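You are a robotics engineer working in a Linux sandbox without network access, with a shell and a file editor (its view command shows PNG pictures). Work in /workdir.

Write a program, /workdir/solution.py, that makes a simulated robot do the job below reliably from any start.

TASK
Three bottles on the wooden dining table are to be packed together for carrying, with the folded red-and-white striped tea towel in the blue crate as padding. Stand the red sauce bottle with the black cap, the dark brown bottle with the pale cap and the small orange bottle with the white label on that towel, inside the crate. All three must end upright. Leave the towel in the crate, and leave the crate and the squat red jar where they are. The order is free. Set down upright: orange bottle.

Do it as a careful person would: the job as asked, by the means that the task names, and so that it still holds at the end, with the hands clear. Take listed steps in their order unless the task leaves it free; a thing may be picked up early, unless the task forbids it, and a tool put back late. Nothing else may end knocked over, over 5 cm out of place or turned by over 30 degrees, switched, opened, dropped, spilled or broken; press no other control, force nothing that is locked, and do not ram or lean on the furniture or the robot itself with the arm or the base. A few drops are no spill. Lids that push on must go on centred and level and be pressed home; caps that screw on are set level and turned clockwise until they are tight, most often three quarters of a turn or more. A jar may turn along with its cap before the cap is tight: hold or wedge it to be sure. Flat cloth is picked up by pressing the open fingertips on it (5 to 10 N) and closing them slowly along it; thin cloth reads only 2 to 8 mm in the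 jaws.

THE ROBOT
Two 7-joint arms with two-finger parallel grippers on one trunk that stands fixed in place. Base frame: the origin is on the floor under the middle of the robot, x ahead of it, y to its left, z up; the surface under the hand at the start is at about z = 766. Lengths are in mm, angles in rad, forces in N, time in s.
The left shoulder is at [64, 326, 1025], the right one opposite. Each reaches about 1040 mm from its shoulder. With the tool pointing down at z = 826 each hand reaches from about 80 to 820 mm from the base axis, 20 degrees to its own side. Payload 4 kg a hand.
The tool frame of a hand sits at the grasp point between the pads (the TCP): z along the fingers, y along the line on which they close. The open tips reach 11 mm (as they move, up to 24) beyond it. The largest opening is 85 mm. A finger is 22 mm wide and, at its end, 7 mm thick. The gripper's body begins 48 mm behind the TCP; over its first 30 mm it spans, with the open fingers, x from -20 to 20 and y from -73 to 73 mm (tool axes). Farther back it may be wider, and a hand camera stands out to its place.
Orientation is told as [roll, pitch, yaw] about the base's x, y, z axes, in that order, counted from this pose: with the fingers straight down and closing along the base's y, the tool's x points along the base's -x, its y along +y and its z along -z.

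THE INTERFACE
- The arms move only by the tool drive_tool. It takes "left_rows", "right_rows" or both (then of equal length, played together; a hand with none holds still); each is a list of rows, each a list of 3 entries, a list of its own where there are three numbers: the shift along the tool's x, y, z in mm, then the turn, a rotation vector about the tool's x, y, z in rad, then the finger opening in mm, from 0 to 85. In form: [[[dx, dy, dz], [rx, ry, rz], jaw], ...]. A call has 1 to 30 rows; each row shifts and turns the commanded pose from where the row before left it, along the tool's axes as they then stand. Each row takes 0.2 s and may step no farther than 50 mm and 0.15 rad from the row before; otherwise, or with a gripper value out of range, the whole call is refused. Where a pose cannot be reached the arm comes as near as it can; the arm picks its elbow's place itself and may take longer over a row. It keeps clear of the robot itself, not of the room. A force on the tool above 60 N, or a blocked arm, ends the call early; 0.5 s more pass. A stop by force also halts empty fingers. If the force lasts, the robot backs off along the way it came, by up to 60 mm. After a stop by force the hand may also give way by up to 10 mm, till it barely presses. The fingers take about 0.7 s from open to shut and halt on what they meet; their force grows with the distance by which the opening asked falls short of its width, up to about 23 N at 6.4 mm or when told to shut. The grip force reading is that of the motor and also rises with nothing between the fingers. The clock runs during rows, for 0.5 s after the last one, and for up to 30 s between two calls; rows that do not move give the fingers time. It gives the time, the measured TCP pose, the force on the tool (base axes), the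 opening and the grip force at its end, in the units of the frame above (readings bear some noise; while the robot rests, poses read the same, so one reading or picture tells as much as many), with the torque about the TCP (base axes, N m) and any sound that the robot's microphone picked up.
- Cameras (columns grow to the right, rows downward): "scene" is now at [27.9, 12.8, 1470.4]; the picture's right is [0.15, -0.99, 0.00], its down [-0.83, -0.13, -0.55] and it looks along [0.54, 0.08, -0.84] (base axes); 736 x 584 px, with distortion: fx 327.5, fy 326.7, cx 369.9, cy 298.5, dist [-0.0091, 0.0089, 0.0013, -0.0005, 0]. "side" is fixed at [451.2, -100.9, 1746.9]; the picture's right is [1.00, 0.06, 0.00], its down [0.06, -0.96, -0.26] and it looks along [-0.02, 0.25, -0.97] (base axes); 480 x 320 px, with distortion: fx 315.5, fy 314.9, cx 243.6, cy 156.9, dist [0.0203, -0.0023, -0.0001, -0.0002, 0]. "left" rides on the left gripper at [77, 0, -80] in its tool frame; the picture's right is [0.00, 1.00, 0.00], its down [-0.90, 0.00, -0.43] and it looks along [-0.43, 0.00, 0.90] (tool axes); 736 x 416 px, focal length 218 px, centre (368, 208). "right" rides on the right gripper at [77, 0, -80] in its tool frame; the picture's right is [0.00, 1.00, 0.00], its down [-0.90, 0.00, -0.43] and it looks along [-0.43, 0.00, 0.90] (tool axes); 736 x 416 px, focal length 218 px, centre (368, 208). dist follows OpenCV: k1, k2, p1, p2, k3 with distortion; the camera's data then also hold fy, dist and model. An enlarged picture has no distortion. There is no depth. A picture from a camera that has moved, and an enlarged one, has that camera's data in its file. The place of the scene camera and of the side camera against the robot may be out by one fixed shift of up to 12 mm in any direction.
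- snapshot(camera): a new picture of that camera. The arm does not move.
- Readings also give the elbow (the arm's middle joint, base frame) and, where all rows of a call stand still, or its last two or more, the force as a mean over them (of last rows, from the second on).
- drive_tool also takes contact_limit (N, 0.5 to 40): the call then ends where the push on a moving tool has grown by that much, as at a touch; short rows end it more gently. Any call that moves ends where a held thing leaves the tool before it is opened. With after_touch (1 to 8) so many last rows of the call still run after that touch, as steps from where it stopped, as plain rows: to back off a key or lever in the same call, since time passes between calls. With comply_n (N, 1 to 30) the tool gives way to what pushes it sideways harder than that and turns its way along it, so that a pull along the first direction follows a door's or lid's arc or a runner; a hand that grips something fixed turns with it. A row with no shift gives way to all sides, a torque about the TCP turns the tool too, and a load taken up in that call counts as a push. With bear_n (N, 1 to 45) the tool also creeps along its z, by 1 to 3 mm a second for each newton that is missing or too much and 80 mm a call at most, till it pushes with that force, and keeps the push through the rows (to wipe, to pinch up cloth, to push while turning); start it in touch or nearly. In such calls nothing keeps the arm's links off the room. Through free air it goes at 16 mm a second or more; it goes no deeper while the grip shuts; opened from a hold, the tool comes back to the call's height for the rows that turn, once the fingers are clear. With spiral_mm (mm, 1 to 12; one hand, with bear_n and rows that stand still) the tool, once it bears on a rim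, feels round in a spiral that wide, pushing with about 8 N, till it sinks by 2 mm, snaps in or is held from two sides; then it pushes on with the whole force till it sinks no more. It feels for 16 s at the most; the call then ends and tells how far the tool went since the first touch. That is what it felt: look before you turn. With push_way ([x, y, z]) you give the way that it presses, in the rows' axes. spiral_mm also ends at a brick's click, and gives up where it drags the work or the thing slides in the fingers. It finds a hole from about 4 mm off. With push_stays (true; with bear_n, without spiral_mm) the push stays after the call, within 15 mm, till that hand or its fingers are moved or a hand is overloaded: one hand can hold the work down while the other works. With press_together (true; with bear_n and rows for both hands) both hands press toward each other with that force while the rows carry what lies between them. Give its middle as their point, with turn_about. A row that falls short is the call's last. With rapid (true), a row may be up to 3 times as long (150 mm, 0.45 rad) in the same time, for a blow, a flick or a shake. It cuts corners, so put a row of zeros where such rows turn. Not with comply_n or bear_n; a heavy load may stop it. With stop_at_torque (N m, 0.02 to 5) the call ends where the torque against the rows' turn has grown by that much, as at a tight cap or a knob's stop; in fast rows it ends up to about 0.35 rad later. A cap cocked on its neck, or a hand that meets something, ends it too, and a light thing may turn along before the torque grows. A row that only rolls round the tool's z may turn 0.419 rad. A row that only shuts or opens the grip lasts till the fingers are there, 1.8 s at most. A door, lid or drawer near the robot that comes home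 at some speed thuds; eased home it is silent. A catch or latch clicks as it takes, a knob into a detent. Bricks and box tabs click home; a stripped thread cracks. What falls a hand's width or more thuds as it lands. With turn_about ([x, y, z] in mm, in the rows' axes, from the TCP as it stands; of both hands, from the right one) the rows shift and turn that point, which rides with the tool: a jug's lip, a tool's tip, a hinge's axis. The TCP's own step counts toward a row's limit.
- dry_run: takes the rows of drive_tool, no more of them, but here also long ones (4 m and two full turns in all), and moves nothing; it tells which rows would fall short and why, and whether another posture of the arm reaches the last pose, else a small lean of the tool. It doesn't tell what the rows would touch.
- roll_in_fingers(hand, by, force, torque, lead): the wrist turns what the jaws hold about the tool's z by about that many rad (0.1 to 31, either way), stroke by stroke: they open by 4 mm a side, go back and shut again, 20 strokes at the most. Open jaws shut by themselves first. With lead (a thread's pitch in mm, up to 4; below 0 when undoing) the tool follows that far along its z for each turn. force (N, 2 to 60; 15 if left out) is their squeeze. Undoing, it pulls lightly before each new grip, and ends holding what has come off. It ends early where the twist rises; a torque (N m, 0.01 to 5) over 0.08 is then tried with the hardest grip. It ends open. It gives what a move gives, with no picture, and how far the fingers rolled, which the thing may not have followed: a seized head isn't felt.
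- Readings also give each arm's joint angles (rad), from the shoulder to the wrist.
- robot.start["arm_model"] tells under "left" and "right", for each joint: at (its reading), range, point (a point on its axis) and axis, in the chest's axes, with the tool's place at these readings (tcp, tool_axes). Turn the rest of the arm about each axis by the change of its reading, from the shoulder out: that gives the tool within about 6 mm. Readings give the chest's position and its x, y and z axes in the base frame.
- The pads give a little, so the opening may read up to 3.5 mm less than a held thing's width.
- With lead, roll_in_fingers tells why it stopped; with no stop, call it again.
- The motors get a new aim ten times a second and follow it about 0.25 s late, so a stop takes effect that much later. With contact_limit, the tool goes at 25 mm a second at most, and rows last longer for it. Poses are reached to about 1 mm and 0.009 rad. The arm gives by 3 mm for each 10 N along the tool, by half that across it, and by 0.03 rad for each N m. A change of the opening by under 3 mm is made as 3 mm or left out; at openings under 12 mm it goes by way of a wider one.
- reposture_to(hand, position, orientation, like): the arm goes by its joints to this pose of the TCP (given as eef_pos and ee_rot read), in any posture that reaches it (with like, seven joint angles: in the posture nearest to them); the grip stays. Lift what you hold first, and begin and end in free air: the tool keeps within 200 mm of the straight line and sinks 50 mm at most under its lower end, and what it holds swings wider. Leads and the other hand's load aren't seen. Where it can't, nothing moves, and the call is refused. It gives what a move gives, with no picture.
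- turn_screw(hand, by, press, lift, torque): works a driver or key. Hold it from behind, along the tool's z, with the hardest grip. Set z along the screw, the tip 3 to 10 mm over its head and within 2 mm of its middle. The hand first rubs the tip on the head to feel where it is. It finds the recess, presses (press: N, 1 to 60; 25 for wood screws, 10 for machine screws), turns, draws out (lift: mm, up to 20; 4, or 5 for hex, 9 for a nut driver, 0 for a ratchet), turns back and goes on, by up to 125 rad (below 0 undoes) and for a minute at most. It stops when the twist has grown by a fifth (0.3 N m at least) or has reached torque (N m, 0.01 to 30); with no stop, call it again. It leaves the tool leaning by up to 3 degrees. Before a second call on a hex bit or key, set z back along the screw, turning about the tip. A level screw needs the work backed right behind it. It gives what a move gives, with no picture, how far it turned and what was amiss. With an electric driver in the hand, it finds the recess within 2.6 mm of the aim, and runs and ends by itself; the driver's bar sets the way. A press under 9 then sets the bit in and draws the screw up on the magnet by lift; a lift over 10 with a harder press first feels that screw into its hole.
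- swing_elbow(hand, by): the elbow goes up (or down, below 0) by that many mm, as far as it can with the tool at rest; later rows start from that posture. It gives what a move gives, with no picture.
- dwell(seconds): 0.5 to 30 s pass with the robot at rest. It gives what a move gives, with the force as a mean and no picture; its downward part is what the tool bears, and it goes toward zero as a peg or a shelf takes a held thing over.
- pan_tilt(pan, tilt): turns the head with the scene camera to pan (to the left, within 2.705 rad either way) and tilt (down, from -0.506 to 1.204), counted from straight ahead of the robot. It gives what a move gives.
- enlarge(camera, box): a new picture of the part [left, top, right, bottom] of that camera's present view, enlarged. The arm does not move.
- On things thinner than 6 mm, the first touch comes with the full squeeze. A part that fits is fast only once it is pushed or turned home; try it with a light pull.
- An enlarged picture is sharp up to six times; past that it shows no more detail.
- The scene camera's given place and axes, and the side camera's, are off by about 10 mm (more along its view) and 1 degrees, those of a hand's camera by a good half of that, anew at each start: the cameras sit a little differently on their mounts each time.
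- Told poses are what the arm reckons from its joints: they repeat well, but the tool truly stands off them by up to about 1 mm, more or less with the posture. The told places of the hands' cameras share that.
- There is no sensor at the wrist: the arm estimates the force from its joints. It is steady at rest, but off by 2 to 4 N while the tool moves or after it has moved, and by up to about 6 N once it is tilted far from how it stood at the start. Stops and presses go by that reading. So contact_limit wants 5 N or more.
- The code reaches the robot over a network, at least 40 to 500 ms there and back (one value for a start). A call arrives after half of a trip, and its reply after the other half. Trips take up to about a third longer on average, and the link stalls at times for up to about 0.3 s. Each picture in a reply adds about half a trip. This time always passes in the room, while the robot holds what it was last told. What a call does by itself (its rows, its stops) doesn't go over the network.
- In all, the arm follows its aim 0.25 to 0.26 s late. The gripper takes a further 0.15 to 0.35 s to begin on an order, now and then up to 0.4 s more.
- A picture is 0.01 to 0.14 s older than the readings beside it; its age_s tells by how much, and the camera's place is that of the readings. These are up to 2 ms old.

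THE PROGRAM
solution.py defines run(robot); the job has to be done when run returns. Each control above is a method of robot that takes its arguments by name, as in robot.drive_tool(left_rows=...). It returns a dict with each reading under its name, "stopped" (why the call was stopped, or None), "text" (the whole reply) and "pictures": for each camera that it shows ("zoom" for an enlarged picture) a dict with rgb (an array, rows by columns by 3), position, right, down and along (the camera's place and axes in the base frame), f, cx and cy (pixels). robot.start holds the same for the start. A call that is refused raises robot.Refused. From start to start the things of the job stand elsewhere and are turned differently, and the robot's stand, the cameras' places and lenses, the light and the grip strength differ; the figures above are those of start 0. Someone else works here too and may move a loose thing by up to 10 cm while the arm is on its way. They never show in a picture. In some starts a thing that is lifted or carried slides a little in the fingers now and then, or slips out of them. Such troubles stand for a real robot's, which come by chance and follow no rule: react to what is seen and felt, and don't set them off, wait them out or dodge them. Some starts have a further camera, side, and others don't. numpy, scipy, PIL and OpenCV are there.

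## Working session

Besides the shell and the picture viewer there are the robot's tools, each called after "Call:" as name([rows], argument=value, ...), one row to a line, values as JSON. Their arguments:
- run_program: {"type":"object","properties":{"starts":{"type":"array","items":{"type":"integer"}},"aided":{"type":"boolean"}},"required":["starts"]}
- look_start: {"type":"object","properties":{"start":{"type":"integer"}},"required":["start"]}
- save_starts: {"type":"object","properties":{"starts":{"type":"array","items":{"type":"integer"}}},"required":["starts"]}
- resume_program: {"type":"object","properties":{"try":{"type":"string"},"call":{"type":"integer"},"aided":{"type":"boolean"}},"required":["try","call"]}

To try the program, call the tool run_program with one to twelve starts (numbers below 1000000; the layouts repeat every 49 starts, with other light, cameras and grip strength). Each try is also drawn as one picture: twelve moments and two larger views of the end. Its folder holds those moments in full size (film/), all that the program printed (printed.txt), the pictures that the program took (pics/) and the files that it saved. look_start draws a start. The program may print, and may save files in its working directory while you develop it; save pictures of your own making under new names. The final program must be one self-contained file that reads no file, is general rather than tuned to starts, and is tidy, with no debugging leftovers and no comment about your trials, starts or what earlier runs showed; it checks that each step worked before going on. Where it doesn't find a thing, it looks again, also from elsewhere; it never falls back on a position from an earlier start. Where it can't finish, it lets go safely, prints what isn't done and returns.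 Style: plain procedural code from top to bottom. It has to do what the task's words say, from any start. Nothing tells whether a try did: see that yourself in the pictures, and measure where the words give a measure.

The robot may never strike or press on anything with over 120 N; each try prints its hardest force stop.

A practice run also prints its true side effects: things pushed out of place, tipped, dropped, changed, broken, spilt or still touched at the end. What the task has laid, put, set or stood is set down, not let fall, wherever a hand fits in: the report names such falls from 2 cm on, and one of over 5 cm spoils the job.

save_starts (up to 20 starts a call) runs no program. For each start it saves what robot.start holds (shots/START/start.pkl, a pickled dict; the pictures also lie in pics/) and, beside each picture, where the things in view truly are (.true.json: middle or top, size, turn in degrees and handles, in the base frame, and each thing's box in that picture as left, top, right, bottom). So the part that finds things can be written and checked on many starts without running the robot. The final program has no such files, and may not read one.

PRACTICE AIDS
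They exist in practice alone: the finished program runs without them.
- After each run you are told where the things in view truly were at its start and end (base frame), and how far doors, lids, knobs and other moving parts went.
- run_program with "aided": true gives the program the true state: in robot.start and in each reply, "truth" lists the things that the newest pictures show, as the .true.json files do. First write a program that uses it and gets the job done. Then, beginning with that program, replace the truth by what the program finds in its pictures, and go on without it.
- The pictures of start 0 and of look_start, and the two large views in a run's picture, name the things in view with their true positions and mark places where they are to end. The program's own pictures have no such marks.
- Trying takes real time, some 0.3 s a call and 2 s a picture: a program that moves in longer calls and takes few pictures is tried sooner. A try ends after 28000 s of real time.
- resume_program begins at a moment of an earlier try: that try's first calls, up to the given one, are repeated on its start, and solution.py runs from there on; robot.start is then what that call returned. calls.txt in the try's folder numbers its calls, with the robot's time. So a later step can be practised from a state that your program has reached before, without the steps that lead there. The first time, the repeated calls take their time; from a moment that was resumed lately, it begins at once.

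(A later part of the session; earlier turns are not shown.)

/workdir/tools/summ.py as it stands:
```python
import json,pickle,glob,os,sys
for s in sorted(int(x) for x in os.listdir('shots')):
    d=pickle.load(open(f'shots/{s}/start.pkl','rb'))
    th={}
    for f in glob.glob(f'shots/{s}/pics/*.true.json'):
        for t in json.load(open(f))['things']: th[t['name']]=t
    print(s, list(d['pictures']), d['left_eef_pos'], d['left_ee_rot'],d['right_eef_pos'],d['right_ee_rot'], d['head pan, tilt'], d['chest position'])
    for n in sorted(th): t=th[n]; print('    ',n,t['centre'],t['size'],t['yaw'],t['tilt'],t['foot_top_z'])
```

```bash
cd /workdir && cat main.py
```

```text
"""Stands three bottles on the tea towel in the blue crate.

The head camera gives rough places. Each hand camera is calibrated on the crate's rim and then
measures a bottle right before the hand takes it by the cap. Lengths are in mm, angles in rad.
"""
from collections import namedtuple
from contextlib import suppress
from types import SimpleNamespace

import cv2
import numpy as np
from scipy.optimize import least_squares
from scipy.spatial.transform import Rotation

# The table and the things on it. Crate and towel are squares, given as (x, y, turn).
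TABLE = 766.0
AREA_MIDDLE, AREA_REACH = np.array([560.0, 0.0]), np.array([370.0, 620.0])
CRATE_HALF, CRATE_CORNER, CRATE_RIM = 125.0, 16.0, TABLE + 100.0
TOWEL_HALF, TOWEL_TOP = 80.0, TABLE + 21.0
Shape = namedtuple('Shape', 'height neck shoulder cap_radius radius cap_colour body_colour')
SHAPES = {
    'orange bottle': Shape(120, 101, 72, 10.75, 20.0, 'dark red', 'orange'),
    'brown bottle': Shape(150, 130, 86, 14.25, 25.5, 'pale', 'brown'),
    'red bottle': Shape(170, 151, 102, 14.25, 25.5, 'black', 'red'),
    'jar': Shape(120, 102, 85, 31.0, 36.0, 'black', 'jam'),
}
# Places from the towel's middle. The shortest bottle goes first, so the fingers stay above the rest.
SLOTS = {'orange bottle': (34, 16), 'brown bottle': (-28, 24), 'red bottle': (0, -37)}

# The robot. A hand's attitude is (heading of its camera side, lean of the fingers that way).
UP = np.array([0.0, 0.0, 1.0])
SIDES = {'left': 1, 'right': -1}
SHOULDERS = {hand: np.array([64.0, 326.0 * side, 1025.0]) for hand, side in SIDES.items()}
PARKING = {hand: np.array([480.0, 450.0 * side, 1130.0]) for hand, side in SIDES.items()}
PARKING_JOINTS = [-0.28, 0.3, 0.0, 1.2, 0.0, 1.6, 0.0]
WRIST_LENGTH, WRIST_REACH = 310.0, 700.0
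HOVER = TABLE + 265.0
OPEN = 60.0


class Trouble(Exception):
    """A step did not work."""


# ---------------------------------------------------------------- geometry

def grid(middle, reach, step):
    """All points within reach of the middle, step apart."""
    steps = np.broadcast_to(step, len(middle))
    axes = [np.arange(m - r, m + r + s / 2, s) for m, r, s in zip(middle, reach, steps)]
    return np.stack(np.meshgrid(*axes, indexing='ij'), -1).reshape(-1, len(axes))


def turned(points, angle):
    x, y, cos, sin = points[..., 0], points[..., 1], np.cos(angle), np.sin(angle)
    return np.stack([x * cos - y * sin, x * sin + y * cos], -1)


def square_distance(points, square, half, corner=0.0):
    """Distance from the outline of a square with rounded corners; below zero inside it."""
    beyond = np.abs(turned(points[..., :2] - square[:2], -square[2])) - (half - corner)
    return np.linalg.norm(np.maximum(beyond, 0), axis=-1) + np.minimum(beyond.max(-1), 0) - corner


def apart(points, other):
    """Distance as seen from above."""
    return np.linalg.norm(points[..., :2] - other[:2], axis=-1)


def tool_axes(attitude):
    heading, lean = attitude
    return Rotation.from_euler('xyz', [np.pi, -lean, heading]).as_matrix()


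def gripper_boxes(opening):
    """Middles and half sizes of the fingers, their links, the body and the camera, in tool axes."""
    fingers = [((0, side * (opening / 2 + 5), 1), (12, 6, 21)) for side in (-1, 1)]
    links = [((0, side * (opening / 2 + 17), -32), (14, 17, 18)) for side in (-1, 1)]
    return fingers + links + [((0, 0, -63), (22, 73, 15)), ((30, 0, -85), (70, 45, 25))]


def grip_point(shape, foot, attitude):
    """Where the TCP is while the pads hold the cap of a bottle that has its foot there."""
    return foot + (shape.height - 11) * UP - 9 * tool_axes(attitude)[:, 2]


# ---------------------------------------------------------------- pictures

def view_of(picture):
    """A picture without distortion, together with its camera."""
    rgb, f, cx, cy = np.ascontiguousarray(picture['rgb']), picture['f'], picture['cx'], picture['cy']
    if picture.get('dist') is not None:
        lens = np.array([[f, 0, cx], [0, picture.get('fy', f), cy], [0, 0, 1]])
        ideal = np.array([[f, 0, cx], [0, f, cy], [0, 0, 1]])
        rgb = cv2.undistort(rgb, lens, np.array(picture['dist'], float), None, ideal)
    return {'rgb': rgb.astype(np.float32), 'f': f, 'centre': np.array([cx, cy]),
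            'position': np.array(picture['position'], float),
            'axes': np.array([picture['right'], picture['down'], picture['along']], float)}


def corrected(view, error):
    """The view with its camera shifted and turned, in the camera's own axes."""
    return dict(view, position=view['position'] + error[:3] @ view['axes'],
                axes=Rotation.from_rotvec(error[3:]).as_matrix() @ view['axes'])


def project(view, points):
    local = (points - view['position']) @ view['axes'].T
    return view['centre'] + view['f'] * local[..., :2] / np.maximum(local[..., 2:], 1.0)


def on_plane(view, pixels, z):
    """Where the rays through these pixels reach the height z."""
    rays = (pixels - view['centre']) / view['f'] @ view['axes'][:2] + view['axes'][2]
    length = (z - view['position'][2]) / np.minimum(rays[..., 2:], -1e-3)
    return (view['position'] + rays * length)[..., :2]


def sample(image, pixels):
    """The image's values at these pixels; NaN outside it."""
    flat = pixels.reshape(-1, 2).astype(np.float32)
    block = np.resize(flat, (len(flat) // 1000 + 1, 1000, 2))
    values = cv2.remap(image, block, None, cv2.INTER_LINEAR, borderValue=(np.nan,) * 4)
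    return values.reshape(-1, *image.shape[2:])[:len(flat)].reshape(pixels.shape[:-1] + image.shape[2:])


def ramp(values, zero, one):
    return np.clip((values - zero) / (one - zero), 0, 1)


def add_colours(view):
    """Adds how well each pixel fits each colour, judged against the table's wood to cancel the light."""
    log = np.log(cv2.GaussianBlur(view['rgb'], (0, 0), 0.7) + 8)
    tones = np.dstack([log.mean(2), log[..., 0] - log[..., 1], log[..., 2] - log[..., 1]])
    rows, columns = np.indices(tones.shape[:2])
    area = (np.abs(on_plane(view, np.dstack([columns, rows]), TABLE) - AREA_MIDDLE) < AREA_REACH).all(2)
    light, red, blue = np.moveaxis(tones, 2, 0)
    crate = area & (blue - red > 0.55) & (blue > 0.25)
    wood = tones[area & (red - blue > 0.2) & (light > 3.5)]
    if len(wood) < 1000:
        raise Trouble('the table is not in view')
    light, red, blue = np.moveaxis(tones - np.median(wood, axis=0), 2, 0)
    grey = ramp(blue, 0.05, 0.15) * ramp(blue, 0.7, 0.55) * ramp(red, -0.5, -0.35)
    view['tones'] = tones
    view['colours'] = {
        'blue': crate.astype(np.float32),
        'pale': grey * ramp(light, -0.7, -0.3) * ramp(red, 0.0, -0.08),
        'black': grey * ramp(light, -0.1, -0.4) * ramp(red, 0.35, 0.1),
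        'brown': ramp(light, -0.6, -1.0) * ramp(red, 0.45, 0.3) * ramp(red, -0.35, -0.15),
        'red': ramp(red, 0.55, 0.75),
        'dark red': ramp(red, 0.2, 0.4) * ramp(red, 0.95, 0.8) * ramp(blue, -0.1, 0.05),
        'jam': ramp(red, 0.1, 0.25) * ramp(red, 0.75, 0.6),
        'orange': ramp(red, -0.05, 0.02) * ramp(red, 0.45, 0.3) * ramp(blue, 0.05, -0.1),
    }


def hide_gripper(view, position, axes, opening):
    """Marks the colours as unknown where the fingers and the gripper's body are in the picture."""
    hidden = np.zeros(view['rgb'].shape[:2], np.uint8)
    for middle, half in gripper_boxes(opening)[:-1]:
        corners = position + grid(middle, half, 2 * np.array(half)) @ axes.T
        cv2.fillConvexPoly(hidden, cv2.convexHull(project(view, corners).astype(np.int32)), 1)
    for colour in view['colours'].values():
        colour[hidden > 0] = np.nan


# ---------------------------------------------------------------- finding the crate and the towel

def crate_outline(view):
    """Pixels on the outer edge of the largest blue patch."""
    blue = cv2.morphologyEx((view['colours']['blue'] > 0.5).astype(np.uint8), cv2.MORPH_OPEN, np.ones((3, 3)))
    patches = cv2.findContours(blue, cv2.RETR_EXTERNAL, cv2.CHAIN_APPROX_NONE)[0]
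    if not patches:
        return np.empty((0, 2))
    patch = max(patches, key=cv2.contourArea)
    hull, points = cv2.convexHull(patch), patch[:, 0].astype(float)
    along = np.roll(points, -4, 0) - np.roll(points, 4, 0)
    normals = turned(along, np.pi / 2) / np.maximum(np.linalg.norm(along, axis=1, keepdims=True), 1)
    steps = np.arange(-3, 5.1, 0.25)
    blueness = cv2.GaussianBlur(view['rgb'][..., 2] - view['rgb'][..., 0], (0, 0), 0.7)
    profiles = sample(blueness, points[:, None] + normals[:, None] * steps[:, None])
    falls = np.maximum(profiles[:, :-2] - profiles[:, 2:], 0) ** 3 + 1e-6
    edge = points + normals * (falls @ steps[1:-1] / falls.sum(1))[:, None]
    outermost = np.array([cv2.pointPolygonTest(hull, tuple(point), True) < 3 for point in points])
    in_view = np.isfinite(profiles.sum(1) + sample(view['colours']['blue'], points + 3 * normals))
    return edge[outermost & in_view][::3]


def outline_misfit(view, outline, crate):
    """How far each pixel's ray passes from the crate's outer wall."""
    return np.min([square_distance(on_plane(view, outline, z), crate, CRATE_HALF, CRATE_CORNER)
                   for z in np.linspace(TABLE, CRATE_RIM, 5)], axis=0)


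def find_crate(view, tolerance):
    outline = crate_outline(view)
    if len(outline) < 40:
        return None
    middle, sides, degrees = cv2.minAreaRect(on_plane(view, outline, CRATE_RIM).astype(np.float32))
    fit = least_squares(lambda crate: outline_misfit(view, outline, crate), [*middle, np.radians(degrees)],
                        loss='soft_l1', x_scale=[1, 1, 0.01])
    return fit.x if min(sides) > CRATE_HALF and np.median(np.abs(fit.fun)) < tolerance else None


def find_towel(view, crate):
    """The square in the crate that has blue floor just outside its edge and none just inside."""
    squares = grid((crate[0], crate[1], 0), (45, 45, np.pi / 4), (3, 3, np.pi / 40))
    side = np.column_stack([np.ones(9), np.linspace(-0.9, 0.9, 9)])
    edge = np.vstack([turned(side, quarter * np.pi / 2) for quarter in range(4)])
    scores = np.zeros(len(squares))
    for offset in (-8, -3, 3, 8):
        spots = squares[:, None, :2] + turned(edge * (TOWEL_HALF + offset), squares[:, 2:])
        blue = sample(view['colours']['blue'], project(view, np.insert(spots, 2, TOWEL_TOP - 4, axis=2)))
        scores += np.sign(offset) * np.nan_to_num(blue, nan=0.5).mean(1) / 2
    return squares[scores.argmax()] if scores.max() > 0.4 else None


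# ---------------------------------------------------------------- finding the bottles and the jar

def rings(view, feet, radius, height, angles):
    """Pixels of points round upright things with these feet; angle 0 faces the camera."""
    towards = view['position'] - feet
    angles = np.arctan2(towards[:, 1], towards[:, 0])[:, None] + angles
    offsets = np.dstack([radius * np.cos(angles), radius * np.sin(angles), np.full(angles.shape, height)])
    return project(view, feet[:, None] + offsets)


def colour_match(view, shape, feet):
    """From 0 to 1: how well cap and shoulder have their colours, and their surroundings have not."""
    def share(colour, radius, height, angles, unknown=0.0):
        values = sample(view['colours'][colour], rings(view, feet, radius, height, angles))
        return np.nan_to_num(values, nan=unknown).mean(1)

    around, front = np.linspace(-np.pi, np.pi, 12, endpoint=False), np.linspace(-1.2, 1.2, 7)
    back, flanks = np.linspace(1.4, 2 * np.pi - 1.4, 9), np.array([-1.8, -1.5, -1.2, 1.2, 1.5, 1.8])
    radius, bulge, drop = shape.cap_radius, shape.radius - shape.cap_radius, shape.neck - shape.shoulder
    cap = (0.3 * share(shape.cap_colour, 0.3 * radius, shape.height, around)
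           + 0.5 * share(shape.cap_colour, 0.75 * radius, shape.height, around)
           + 0.2 * share(shape.cap_colour, 0.8 * radius, shape.neck + 8, front))
    body = np.mean([share(shape.body_colour, radius + part * bulge, shape.neck - part * drop, front)
                    for part in (0.55, 0.8)], axis=0)
    beyond_cap = share(shape.cap_colour, 1.5 * radius, shape.height, back, 0.4)
    below_cap = share(shape.cap_colour, radius + 0.7 * bulge, shape.neck - 0.7 * drop, front, 0.4)
    beside_body = share(shape.body_colour, 1.3 * shape.radius, shape.shoulder, flanks, 0.4)
    return cap * body * (1 - 0.4 * beyond_cap) * (1 - 0.5 * below_cap) * (1 - 0.4 * beside_body)


def edge_match(view, shape, feet):
    """How sharply the picture changes across the outline that cap and shoulder would have."""
    def contrast(radius, height, angles):
        inner, outer = [sample(view['tones'], rings(view, feet, radius + way * step, height, angles))
                        for way in (-1, 1)]
        return np.nan_to_num(np.minimum(np.linalg.norm((inner - outer) * [1, 2, 2], axis=2), 0.8)).mean(1)

    step = max(1.0, 1.2 * np.linalg.norm(feet[0] + shape.height * UP - view['position']) / view['f'])
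    front = np.linspace(-1.5, 1.5, 20)
    flanks = np.concatenate([np.linspace(-1.9, -1.2, 5), np.linspace(1.2, 1.9, 5)])
    return (contrast(shape.cap_radius, shape.height, front + np.pi) + contrast(shape.cap_radius, shape.neck, front)
            + 0.5 * contrast(shape.radius, shape.shoulder, flanks))


def best_fit(view, shape, feet):
    """The one of these feet at which colours and outline fit best, and how well they do."""
    fits = colour_match(view, shape, feet) + edge_match(view, shape, feet)
    return feet[fits.argmax()], fits.max()


def find_thing(view, shape, crate, last_seen):
    """The foot of this thing if the view shows it upright. A match far from where it was must be clearer."""
    spots = grid(AREA_MIDDLE, AREA_REACH, 4.0)
    feet = np.column_stack([spots, np.where(square_distance(spots, crate, CRATE_HALF) < 0, TOWEL_TOP, TABLE)])
    tops = feet + shape.height * UP
    likely = sample(view['colours'][shape.cap_colour], project(view, tops)) > 0.4
    if view['camera'] != 'scene':
        likely &= apart(tops, view['position']) < 1.2 * (view['position'][2] - tops[:, 2])  # steep views only
    feet = feet[likely]
    scores = colour_match(view, shape, feet)
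    found, best = None, 0.0
    for _ in range(8):
        if scores.max(initial=0) < 0.2:
            break
        peak = scores.argmax()
        foot, _ = best_fit(view, shape, grid(feet[peak], (6, 6, 0), 0.5))
        quality = scores[peak] * edge_match(view, shape, foot[None])[0]
        expected = last_seen is not None and apart(foot, last_seen) < 55
        if quality > max(best, 0.5 if view['camera'] == 'scene' else 0.45 if expected else 0.8):
            found, best = foot, quality
        scores[apart(feet, feet[peak]) < 25] = 0
    return found


# ---------------------------------------------------------------- moving

def command(job, control, **arguments):
    try:
        job.readings = getattr(job.robot, control)(**arguments)
    except job.robot.Refused as refusal:
        raise Trouble(f'{control} was refused: {refusal}') from None


def position_of(job, hand):
< truncated lines 303-379 >
...- shape.height))
            gaps.append(np.maximum(distance - shape.radius, height - shape.neck + 15))
    return np.min(gaps)


def in_reach(job, hand, positions, attitude):
    """Whether the hand can pass through these positions with this attitude."""
    end_axes = tool_axes(attitude)
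    for position in positions:
        wrist = position - WRIST_LENGTH * end_axes[:, 2]
        if np.linalg.norm(wrist - SHOULDERS[hand]) > WRIST_REACH or abs(attitude[0] - bearing(hand, wrist)) > 1.9:
            return False
    rows, start, axes = [], position_of(job, hand), axes_of(job, hand)
    for position in positions:
        rows += rows_between(start, axes, position, end_axes, job.openings[hand], step=200, turn=0.8)
        start, axes = position, end_axes
    return 'fall short' not in job.robot.dry_run(**{f'{hand}_rows': rows})['text']


def carry_height(job, name):
    """The height of a bottle's foot that clears everything else."""
    tops = [job.places.get(other, TABLE * UP)[2] + shape.height for other, shape in SHAPES.items() if other != name]
    return max(tops) + 35


def choose_attitude(job, hand, name, foot, leans, heading):
    """The attitude for holding a bottle at this foot that has the most room, near the given heading."""
    def cost(attitude):
        room = clearance(job, name, grip_point(SHAPES[name], foot, attitude), attitude)
        return 5 * abs(attitude[0] - heading) + 25 * attitude[1] - min(room, 25)

    attitudes = [(heading + turn, lean) for turn in np.arange(-3.0, 3.1, 0.25) for lean in leans]
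    feet = [np.append(spot[:2], carry_height(job, name)) for spot in (foot, job.towel)]
    for attitude in sorted(attitudes, key=cost):
        route = [grip_point(SHAPES[name], stage, attitude) for stage in (feet[0], foot, *feet)]
        if in_reach(job, hand, route, attitude):
            return attitude
    raise Trouble(f'the {hand} hand cannot reach the place of the {name}')


# ---------------------------------------------------------------- looking

def take_view(job, camera):
    view = corrected(view_of(job.robot.snapshot(camera=camera)['pictures'][camera]), job.errors[camera])
    view['camera'] = camera
    add_colours(view)
    if camera in SIDES:
        hide_gripper(view, position_of(job, camera), axes_of(job, camera), job.readings[f'{camera}_finger_gap'])
    return view


def note_things(job, view, names):
    """Updates the places of these things from the view, and gives the names of those that it shows."""
    found = {name: find_thing(view, SHAPES[name], job.crate, job.places.get(name)) for name in names}
    found = {name: foot for name, foot in found.items() if foot is not None}
    job.places.update(found)
    return set(found)


def views_of_table(job):
    """One view after another: from the head, and then from each hand over its side of the table."""
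    for hand in SIDES:
        park(job, hand)
    for pan in (0.0, 0.4, -0.4):
        command(job, 'pan_tilt', pan=pan, tilt=1.0)
        yield take_view(job, 'scene')
    for hand, side in SIDES.items():
        for x, y, turn, lean in ((330, 400, 0, 0.3), (560, 400, 0, 0.5), (560, 130, 0, 0.5),
                                 (450, 130, 1.2, 0.2), (450, 130, -1.2, 0.2), (300, 130, 0, 0.2)):
            position = np.array([x, side * y, HOVER + 70])
            move(job, hand, position, (bearing(hand, position) + turn, lean))
            yield take_view(job, hand)
        park(job, hand)


def views_of_crate(job, hand):
    """Three views into the crate, from different sides."""
    park(job, 'right' if hand == 'left' else 'left')
    middle = np.append(job.crate[:2], CRATE_RIM)
    for turn, lean in ((0.9, 0.0), (-0.9, 0.0), (0.0, 0.45)):
        attitude = (bearing(hand, middle) + turn, lean)
        position = middle - tool_axes(attitude) @ [25, 0, 240]
        if in_reach(job, hand, [position], attitude):
            move(job, hand, position, attitude)
            yield take_view(job, hand)


def survey(job):
    """Finds the crate, and the other things as far as the same view shows them."""
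    for view in views_of_table(job):
        job.crate = find_crate(view, tolerance=8)
        if job.crate is not None:
            note_things(job, view, SHAPES)
            return
    raise Trouble('the crate is nowhere to be seen')


def search(job, name):
    for view in views_of_table(job):
        if note_things(job, view, [name]):
            return
    raise Trouble(f'the {name} is nowhere to be seen standing upright')


def calibrate(job, hand):
    """Works out how the hand's camera sits on its mount, and with that measures crate, towel and the rest."""
    job.errors[hand] = np.zeros(6)
    views = list(views_of_crate(job, hand))
    outlines = [crate_outline(view) for view in views]
    if sum(len(outline) > 80 for outline in outlines) < 2:
        raise Trouble(f'the {hand} camera does not see the crate')

    def misfit(unknowns):
        crate, error = unknowns[:3], unknowns[3:]
        rims = [outline_misfit(corrected(view, error), outline, crate) for view, outline in zip(views, outlines)]
        return np.concatenate(rims + [error[:3] / 8, error[3:] / 0.01])

    fit = least_squares(misfit, np.append(job.crate, np.zeros(6)), loss='soft_l1',
                        x_scale=[1, 1, 0.01, 1, 1, 1, 0.01, 0.01, 0.01])
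    if np.percentile(np.abs(fit.fun), 80) > 1.5 or np.linalg.norm(fit.x[3:6]) > 45:
        raise Trouble(f'the views of the {hand} camera do not agree')
    job.crate, job.errors[hand] = fit.x[:3], fit.x[3:]
    views = [corrected(view, job.errors[hand]) for view in views]
    for view in views:
        note_things(job, view, SHAPES)
    if not any(note_towel(job, view) for view in views):
        raise Trouble('the towel is not to be seen in the crate')


def note_towel(job, view):
    """Updates the places of crate and towel if the view shows both."""
    crate = find_crate(view, tolerance=2.5)
    towel = None if crate is None else find_towel(view, crate)
    if towel is not None:
        job.crate, job.towel = crate, towel
    return towel is not None


def on_towel(job, name):
    return square_distance(job.places[name], job.towel, TOWEL_HALF) < 3 - SHAPES[name].radius


# ---------------------------------------------------------------- handling a bottle

def holds(job, hand):
    return job.openings[hand] == 0 and job.readings[f'{hand}_finger_gap'] > 8


def look_for(job, hand, name):
    """Looks with the hand's camera and gives the foot of the bottle."""
    if name not in note_things(job, take_view(job, hand), SHAPES):
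        del job.places[name]
        raise Trouble(f'the {name} is not where it was seen')
    return job.places[name]


def hover_over(job, hand, name, turn):
    """Brings the open hand high above the bottle, follows it if it has moved, and gives the attitude."""
    foot = job.places[name]
    for _ in range(5):
        attitude = choose_attitude(job, hand, name, foot, (0.0, 0.3, 0.45, 0.6), bearing(hand, foot) + turn)
        move(job, hand, np.append(grip_point(SHAPES[name], foot, attitude)[:2], HOVER), attitude)
        aim, foot = foot, look_for(job, hand, name)
        room = clearance(job, name, grip_point(SHAPES[name], foot, attitude), attitude)
        if apart(foot, aim) < 8 and (room > 3 or on_towel(job, name)):
            return attitude
    raise Trouble(f'the hand finds no clear way to the {name}')


def grasp(job, hand, name, attitude):
    """Lowers the fingers round the cap, checking its place on the way, and shuts them."""
    shape, foot = SHAPES[name], job.places[name]
    for above, tolerance in ((45, 8), (0, 5)):
        if move(job, hand, grip_point(shape, foot, attitude) + above * UP, attitude, step=10, touch=8):
            raise Trouble(f'the hand touched something on its way to the {name}')
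        aim = foot
        foot, fit = best_fit(take_view(job, hand), shape, grid(aim, (9, 9, 0), 0.5))
        if fit < 1.3 or apart(foot, aim) > tolerance:
            raise Trouble(f'the {name} is not between the fingers')
    job.taken_at = position_of(job, hand)
    set_opening(job, hand, 0)
    if abs(job.readings[f'{hand}_finger_gap'] - 2 * shape.cap_radius) > 5:
        raise Trouble(f'the fingers did not shut on the cap of the {name}')


def slide_in_fingers(job, hand, name, attitude):
    """How much lower the bottle hangs in the fingers than it should."""
    if not holds(job, hand):
        raise Trouble(f'the {name} slipped out of the fingers')
    foot = position_of(job, hand) - grip_point(SHAPES[name], np.zeros(3), attitude)
    seen, _ = best_fit(take_view(job, hand), SHAPES[name], grid(foot - 10 * UP, (0, 0, 16), 0.5))
    return foot[2] - seen[2]


def lift(job, hand, name, attitude):
    """Lifts the bottle a little, checks the hold, and takes it up to where it clears everything."""
    move(job, hand, job.taken_at + 45 * UP, attitude, step=30)
    if slide_in_fingers(job, hand, name, attitude) > 8:
        raise Trouble(f'the {name} slid in the fingers')
    rise(job, hand, job.taken_at[2] + carry_height(job, name) - job.places[name][2])


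def free_spot(job, name):
    """The foot on the towel nearest to the bottle's own place there that keeps off the other bottles."""
    radius = SHAPES[name].radius
    offsets = grid((0, 0), (TOWEL_HALF - radius - 5,) * 2, 2.0)
    spots = job.towel[:2] + turned(offsets, job.towel[2])
    room = np.full(len(spots), 14.0)
    for other, foot in job.places.items():
        if other != name:
            room = np.minimum(room, apart(spots, foot) - radius - SHAPES[other].radius)
    best = np.argmin(apart(offsets, np.array(SLOTS[name])) - 20 * room)
    if room[best] < 4:
        raise Trouble(f'there is no room for the {name} on the towel')
    return np.append(spots[best], TOWEL_TOP)


def carry(job, hand, name, attitude):
    """Takes the bottle over the crate, looks where the towel is free, and gives that spot and the attitude."""
    spot = np.append(free_spot(job, name)[:2], carry_height(job, name))
    attitude = choose_attitude(job, hand, name, free_spot(job, name), [attitude[1]], attitude[0])
    for back in (0, 90):
        aim = spot - back * np.array([np.cos(attitude[0]), np.sin(attitude[0]), 0])
        move(job, hand, grip_point(SHAPES[name], aim, attitude), attitude, step=30)
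        view = take_view(job, hand)
        if note_towel(job, view):
            packed = [other for other, foot in job.places.items() if other != name and foot[2] == TOWEL_TOP]
            note_things(job, view, packed)
            return free_spot(job, name), attitude
    job.towel = None
    raise Trouble('the towel is not where it was seen')


def set_down(job, hand, name, spot, attitude):
    """Lowers the bottle till the towel bears it, lets go and raises the hand."""
    resting = grip_point(SHAPES[name], spot, attitude)
    if clearance(job, name, resting, attitude) < 2:
        raise Trouble(f'there is no room for the hand at the place of the {name}')
    move(job, hand, np.append(resting[:2], position_of(job, hand)[2]), attitude, step=30)
    move(job, hand, resting + 30 * UP, attitude, step=30)
    for _ in range(3):
        move(job, hand, resting - 12 * UP, attitude, step=5, touch=5)
        early = position_of(job, hand)[2] - resting[2]
        if early < 8 or early < 8 + slide_in_fingers(job, hand, name, attitude):
            job.places[name] = spot
            set_opening(job, hand, OPEN)
            rise(job, hand, HOVER)
            return
    raise Trouble(f'the {name} does not come down onto the towel')


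def let_go(job, hand):
    """Puts back what the hand still holds, and raises the open hand."""
    if holds(job, hand):
        with suppress(Trouble):
            if apart(position_of(job, hand), job.taken_at) > 10:
                rise(job, hand, job.taken_at[2] + 225)
                move(job, hand, job.taken_at + 225 * UP, step=30)
        with suppress(Trouble):
            move(job, hand, np.append(position_of(job, hand)[:2], job.taken_at[2] - 10), step=10, touch=5)
    if job.openings[hand] != OPEN:
        command(job, 'dwell', seconds=1.5)
        set_opening(job, hand, OPEN)
    with suppress(Trouble):
        rise(job, hand, HOVER)


def prepare(job):
    """Finds the crate and the towel and calibrates both hands' cameras."""
    for _ in range(3):
        try:
            survey(job)
            for hand in SIDES:
                calibrate(job, hand)
            return
        except Trouble as trouble:
            print(f'Looking again: {trouble}.')
    raise Trouble('the crate with the towel could not be measured')


def pack(job, name):
    """Stands one bottle on the towel; it counts once the hand's camera sees it upright there."""
    for turn in (0.0, 0.4, -0.4) * 4:
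        if job.towel is None:
            prepare(job)
        if name not in job.places:
            search(job, name)
        hand, other = ('left', 'right') if job.places[name][1] > 0 else ('right', 'left')
        park(job, other)
        try:
            attitude = hover_over(job, hand, name, turn)
            if on_towel(job, name):
                return
            grasp(job, hand, name, attitude)
            lift(job, hand, name, attitude)
            set_down(job, hand, name, *carry(job, hand, name, attitude))
            look_for(job, hand, name)
            if on_towel(job, name):
                return
        except Trouble as trouble:
            print(f'Trying again: {trouble}.')
            let_go(job, hand)
    raise Trouble(f'the {name} could not be put in')


def missing_bottles(job):
    """Looks into the crate and gives the bottles that it does not see upright on the towel."""
    missing = list(SLOTS)
    for view in views_of_crate(job, 'right'):
        if note_towel(job, view):
            seen = note_things(job, view, missing)
            missing = [name for name in missing if name not in seen or not on_towel(job, name)]
        if not missing:
            break
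    return missing


def run(robot):
    job = SimpleNamespace(robot=robot, readings=robot.start, crate=None, towel=None, places={}, taken_at=None,
                          errors={camera: np.zeros(6) for camera in ('scene', *SIDES)},
                          openings=dict.fromkeys(SIDES, OPEN))
    missing = list(SLOTS)
    try:
        prepare(job)
        for _ in range(3):
            for name in missing:
                try:
                    pack(job, name)
                except Trouble as trouble:
                    print(f'Going on without it: {trouble}.')
            missing = missing_bottles(job)
            if not missing:
                break
    except Trouble as trouble:
        print(f'Giving up: {trouble}.')
    for hand in SIDES:
        with suppress(Trouble):
            let_go(job, hand)
            park(job, hand)
    for name in missing:
        print(f'Not done: the {name} was not seen standing on the towel.')
    if not missing:
        print('All three bottles stand upright on the towel.')
```

```bash
cd /workdir && cat dev/wrap.py && cat dev/summ.py && ls runs | tail -30
```

```text
# ---- development wrapper
import pickle as _pk, sys as _sys, time as _time
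_run = run
_LOG, _PICS, _T = [], [], {}
def _note(r):
    for t in r.get('truth') or []:
        _T[t['name'][:3]] = t
_command = command
def command(job, control, **a):
    _JOB[0] = job
    try:
        _command(job, control, **a)
    except Trouble as e:
        _LOG.append(f'REFUSED {control} {e}'); raise
    r = job.readings; _note(r)
    h = a.get('hand') or ('left' if 'left_rows' in a else 'right')
    st = [f.f_code.co_name for f in _frames()][:3]
    _LOG.append(f"{r['time']:6.1f} {'<'.join(st):38s} {h[0]} {r[h+'_eef_pos']} rot {np.round(r[h+'_ee_rot'],2).tolist()} gap {r[h+'_finger_gap']} Fz {r[h+'_ft_force'][2]} q {np.round(r[h+'_joint angles'],1).tolist()} {r['stopped'] or ''} {r.get('heard') or ''} "
                + ' '.join(f"{k}{[int(c) for c in t['centre']]}/{t['tilt']}" for k, t in _T.items() if k in ('hot', 'soy', 'pla')))
def _frames():
    f = _sys._getframe(2)
    while f and f.f_code.co_name != 'run':
        yield f; f = f.f_back
_JOB = [None]
_view_of, _take_view = view_of, take_view
def take_view(job, camera):
    snap = job.robot.snapshot
    class R:
        def snapshot(self, camera):
            r = snap(camera=camera); _note(r); p = dict(r['pictures'][camera])
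            fr = list(_frames())
            name = next((f.f_locals['name'] for f in fr if isinstance(f.f_locals.get('name'), str)), None)
            p.update(cam=camera, truth=list(_T.values()), tag='<'.join(f.f_code.co_name for f in fr[1:4]), name=name, err=job.errors[camera].copy(),
                     state={k: v for k, v in job.readings.items() if k not in ('pictures', 'truth', 'text', 'arm_model')})
            p['rgb'] = cv2.imencode('.png', np.ascontiguousarray(p['rgb']))[1]
            _PICS.append(p); _LOG.append(f'   pic {len(_PICS)-1} {p["tag"]}')
            return r
    robot = job.robot; job.robot = R()
    try: return _take_view(job, camera)
    finally: job.robot = robot
def _logged(fn):
    def g(*a, **k):
        out = fn(*a, **k)
        job = _JOB[0]
        with np.printoptions(precision=2, suppress=True):
            _LOG.append(f'   {fn.__name__} -> {out}' + (' ' + str({n[:3]: p.round(0).tolist() for n, p in job.places.items()}) if fn.__name__ == 'note_things' else f' {job.crate} {job.towel}' if fn.__name__ == 'note_towel' else f' {job.errors[a[1]]}' if fn.__name__ == 'calibrate' else ''))
        return out
    return g
for _n in ('note_things', 'note_towel', 'slide_in_fingers', 'choose_attitude', 'calibrate', 'missing_bottles'):
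    globals()[_n] = _logged(globals()[_n])
_print = print
def print(*a):
    _LOG.append('PRINT ' + ' '.join(map(str, a))); _print(*a)
def run(robot):
    _note(robot.start)
    try:
        _run(robot)
    finally:
        open('log.txt', 'w').write('\n'.join(_LOG) + '\n')
        _pk.dump({'pics': _PICS, 'errors': _JOB[0].errors}, open('dev.pkl', 'wb'))
import sys,re,glob,numpy as np
for d in [g for a in sys.argv[1:] for g in sorted(glob.glob(f'/workdir/runs/{a}*'))]:
    L=open(d+'/log.txt').read().split('\n'); first={}; jump=0
    for l in L:
        if 'note_things' in l:
            for k,v in re.findall(r"'(ora|bro|red|jar)': \[([^\]]*)\]",l):
                v=np.array(eval(v))
                if k in first and v[2]==first[k][2]: jump=max(jump,np.hypot(*(v-first[k])[:2]))
                first[k]=v
    sl=[l.split('-> ')[1] for l in L if 'slide_in_fingers ->' in l]
    tz=[re.search(r', ([\d.]+)\] rot',l).group(1) for l in L if 'set_opening<set_down' in l]
    print(d.split('/')[-1],'jump %.0f'%jump,'hov',sum('move<hover_over' in l for l in L),'slides',*sl,'z',*tz,'chk',sum('pic' in l and 'views_of_crate<missing' in l for l in L),'prints',sum('PRINT' in l for l in L)-1)
009_start2
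010_start11
010_start29
010_start3
010_start31
010_start33
010_start37
010_start4
010_start5
011_start3
012_start49
012_start53
012_start60
012_start65
012_start80
012_start82
012_start85
012_start86
013_start50
013_start51
013_start54
013_start55
013_start56
013_start57
013_start58
013_start59
013_start61
013_start62
013_start63
013_start64
```

```bash
cd /workdir && sed -n 255,345p main.py
```

```text
    step = max(1.0, 1.2 * np.linalg.norm(feet[0] + shape.height * UP - view['position']) / view['f'])
    front = np.linspace(-1.5, 1.5, 20)
    flanks = np.concatenate([np.linspace(-1.9, -1.2, 5), np.linspace(1.2, 1.9, 5)])
    return (contrast(shape.cap_radius, shape.height, front + np.pi) + contrast(shape.cap_radius, shape.neck, front)
            + 0.5 * contrast(shape.radius, shape.shoulder, flanks))


def best_fit(view, shape, feet):
    """The one of these feet at which colours and outline fit best, and how well they do."""
    fits = colour_match(view, shape, feet) + edge_match(view, shape, feet)
    return feet[fits.argmax()], fits.max()


def find_thing(view, shape, crate, last_seen):
    """The foot of this thing if the view shows it upright. A match far from where it was must be clearer."""
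    spots = grid(AREA_MIDDLE, AREA_REACH, 4.0)
    feet = np.column_stack([spots, np.where(square_distance(spots, crate, CRATE_HALF) < 0, TOWEL_TOP, TABLE)])
    tops = feet + shape.height * UP
    likely = sample(view['colours'][shape.cap_colour], project(view, tops)) > 0.4
    if view['camera'] != 'scene':
        likely &= apart(tops, view['position']) < 1.2 * (view['position'][2] - tops[:, 2])  # steep views only
    feet = feet[likely]
    scores = colour_match(view, shape, feet)
    found, best = None, 0.0
    for _ in range(8):
        if scores.max(initial=0) < 0.2:
            break
        peak = scores.argmax()
        foot, _ = best_fit(view, shape, grid(feet[peak], (6, 6, 0), 0.5))
        quality = scores[peak] * edge_match(view, shape, foot[None])[0]
        expected = last_seen is not None and apart(foot, last_seen) < 55
        if quality > max(best, 0.5 if view['camera'] == 'scene' else 0.45 if expected else 0.8):
            found, best = foot, quality
        scores[apart(feet, feet[peak]) < 25] = 0
    return found


# ---------------------------------------------------------------- moving

def command(job, control, **arguments):
    try:
        job.readings = getattr(job.robot, control)(**arguments)
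    except job.robot.Refused as refusal:
        raise Trouble(f'{control} was refused: {refusal}') from None


def position_of(job, hand):
    return np.array(job.readings[f'{hand}_eef_pos'], float)


def axes_of(job, hand):
    return Rotation.from_euler('xyz', job.readings[f'{hand}_ee_rot']).as_matrix() @ np.diag([-1.0, 1.0, -1.0])


def heading_of(axes):
    return np.arctan2(axes[1, 0], axes[0, 0])


def bearing(hand, position):
    """The heading from the hand's shoulder to a position."""
    return np.arctan2(*(position[:2] - SHOULDERS[hand][:2])[::-1])


def rows_between(start, axes, end, end_axes, opening, step=45.0, turn=0.14):
    """Rows along a straight line. The heading never passes straight back, where the wrist has its limit."""
    spin = (heading_of(end_axes) - heading_of(axes)) * UP
    tilt = Rotation.from_matrix(axes.T @ Rotation.from_rotvec(-spin).as_matrix() @ end_axes).as_rotvec()
    count = 1 + int(max(np.linalg.norm(end - start) / step, (abs(spin[2]) + np.linalg.norm(tilt)) / turn))
    stages = [Rotation.from_rotvec(spin * part) * Rotation.from_matrix(axes) * Rotation.from_rotvec(tilt * part)
              for part in np.linspace(0, 1, count + 1)]
    return [[before.inv().apply((end - start) / count).tolist(), (before.inv() * after).as_rotvec().tolist(), opening]
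            for before, after in zip(stages, stages[1:])]


def move(job, hand, position, attitude=None, step=45.0, touch=None):
    """Moves the hand in a straight line. With touch (N) it stops at a contact and tells whether it did."""
    axes = axes_of(job, hand)
    end_axes = axes if attitude is None else tool_axes(attitude)
    rows = rows_between(position_of(job, hand), axes, position, end_axes, job.openings[hand], step)
    guard = {'contact_limit': touch} if touch else {}
    for first in range(0, len(rows), 30):
        command(job, 'drive_tool', **{f'{hand}_rows': rows[first:first + 30]}, **guard)
        if job.readings['stopped'] and touch:
            return True
        if job.readings['stopped']:
            raise Trouble(job.readings['stopped'])
    if np.linalg.norm(position_of(job, hand) - position) > 12:
        raise Trouble(f'the {hand} hand fell short of its aim')
    return False
```

```bash
cd /workdir && sed -n 345,395p main.py
```

```text
def rise(job, hand, height):
    position = position_of(job, hand)
    if position[2] < height - 5:
        move(job, hand, np.append(position[:2], height), step=30)


def set_opening(job, hand, opening):
    job.openings[hand] = opening
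    command(job, 'drive_tool', **{f'{hand}_rows': [[[0, 0, 0], [0, 0, 0], opening]]})


def park(job, hand):
    """Takes the empty hand out of the way, into a posture that has room to move on in any direction."""
    joints = np.array(job.readings[f'{hand}_joint angles'])
    if np.linalg.norm(position_of(job, hand) - PARKING[hand]) < 10 and np.abs(joints - PARKING_JOINTS).max() < 1:
        return
    with suppress(Trouble):
        rise(job, hand, PARKING[hand][2])
    if position_of(job, hand)[2] < HOVER - 15:
        raise Trouble(f'the {hand} hand cannot be raised')
    command(job, 'reposture_to', hand=hand, position=PARKING[hand].tolist(), orientation=[0, 0, np.pi],
            like=PARKING_JOINTS)


def clearance(job, name, position, attitude):
    """The least distance of the open gripper from the crate and from all things but the named one."""
    outline = np.vstack([grid(middle, half, np.array(half)) for middle, half in gripper_boxes(OPEN)])
    points = position + outline @ tool_axes(attitude).T
    gaps = [np.maximum(np.abs(square_distance(points, job.crate, CRATE_HALF)) - 4, points[:, 2] - CRATE_RIM)]
    for other, foot in job.places.items():
        if other != name:
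            shape, distance, height = SHAPES[other], apart(points, foot), points[:, 2] - foot[2]
            gaps.append(np.maximum(distance - shape.cap_radius, height - shape.height))
            gaps.append(np.maximum(distance - shape.radius, height - shape.neck + 15))
    return np.min(gaps)


def in_reach(job, hand, positions, attitude):
    """Whether the hand can pass through these positions with this attitude."""
    end_axes = tool_axes(attitude)
    for position in positions:
        wrist = position - WRIST_LENGTH * end_axes[:, 2]
        if np.linalg.norm(wrist - SHOULDERS[hand]) > WRIST_REACH or abs(attitude[0] - bearing(hand, wrist)) > 1.9:
            return False
    rows, start, axes = [], position_of(job, hand), axes_of(job, hand)
    for position in positions:
        rows += rows_between(start, axes, position, end_axes, job.openings[hand], step=200, turn=0.8)
        start, axes = position, end_axes
    return 'fall short' not in job.robot.dry_run(**{f'{hand}_rows': rows})['text']
```

```bash
cd /workdir && cat main.py dev/wrap.py > solution.py && python -c "import solution"
```

```text
(no output)
```

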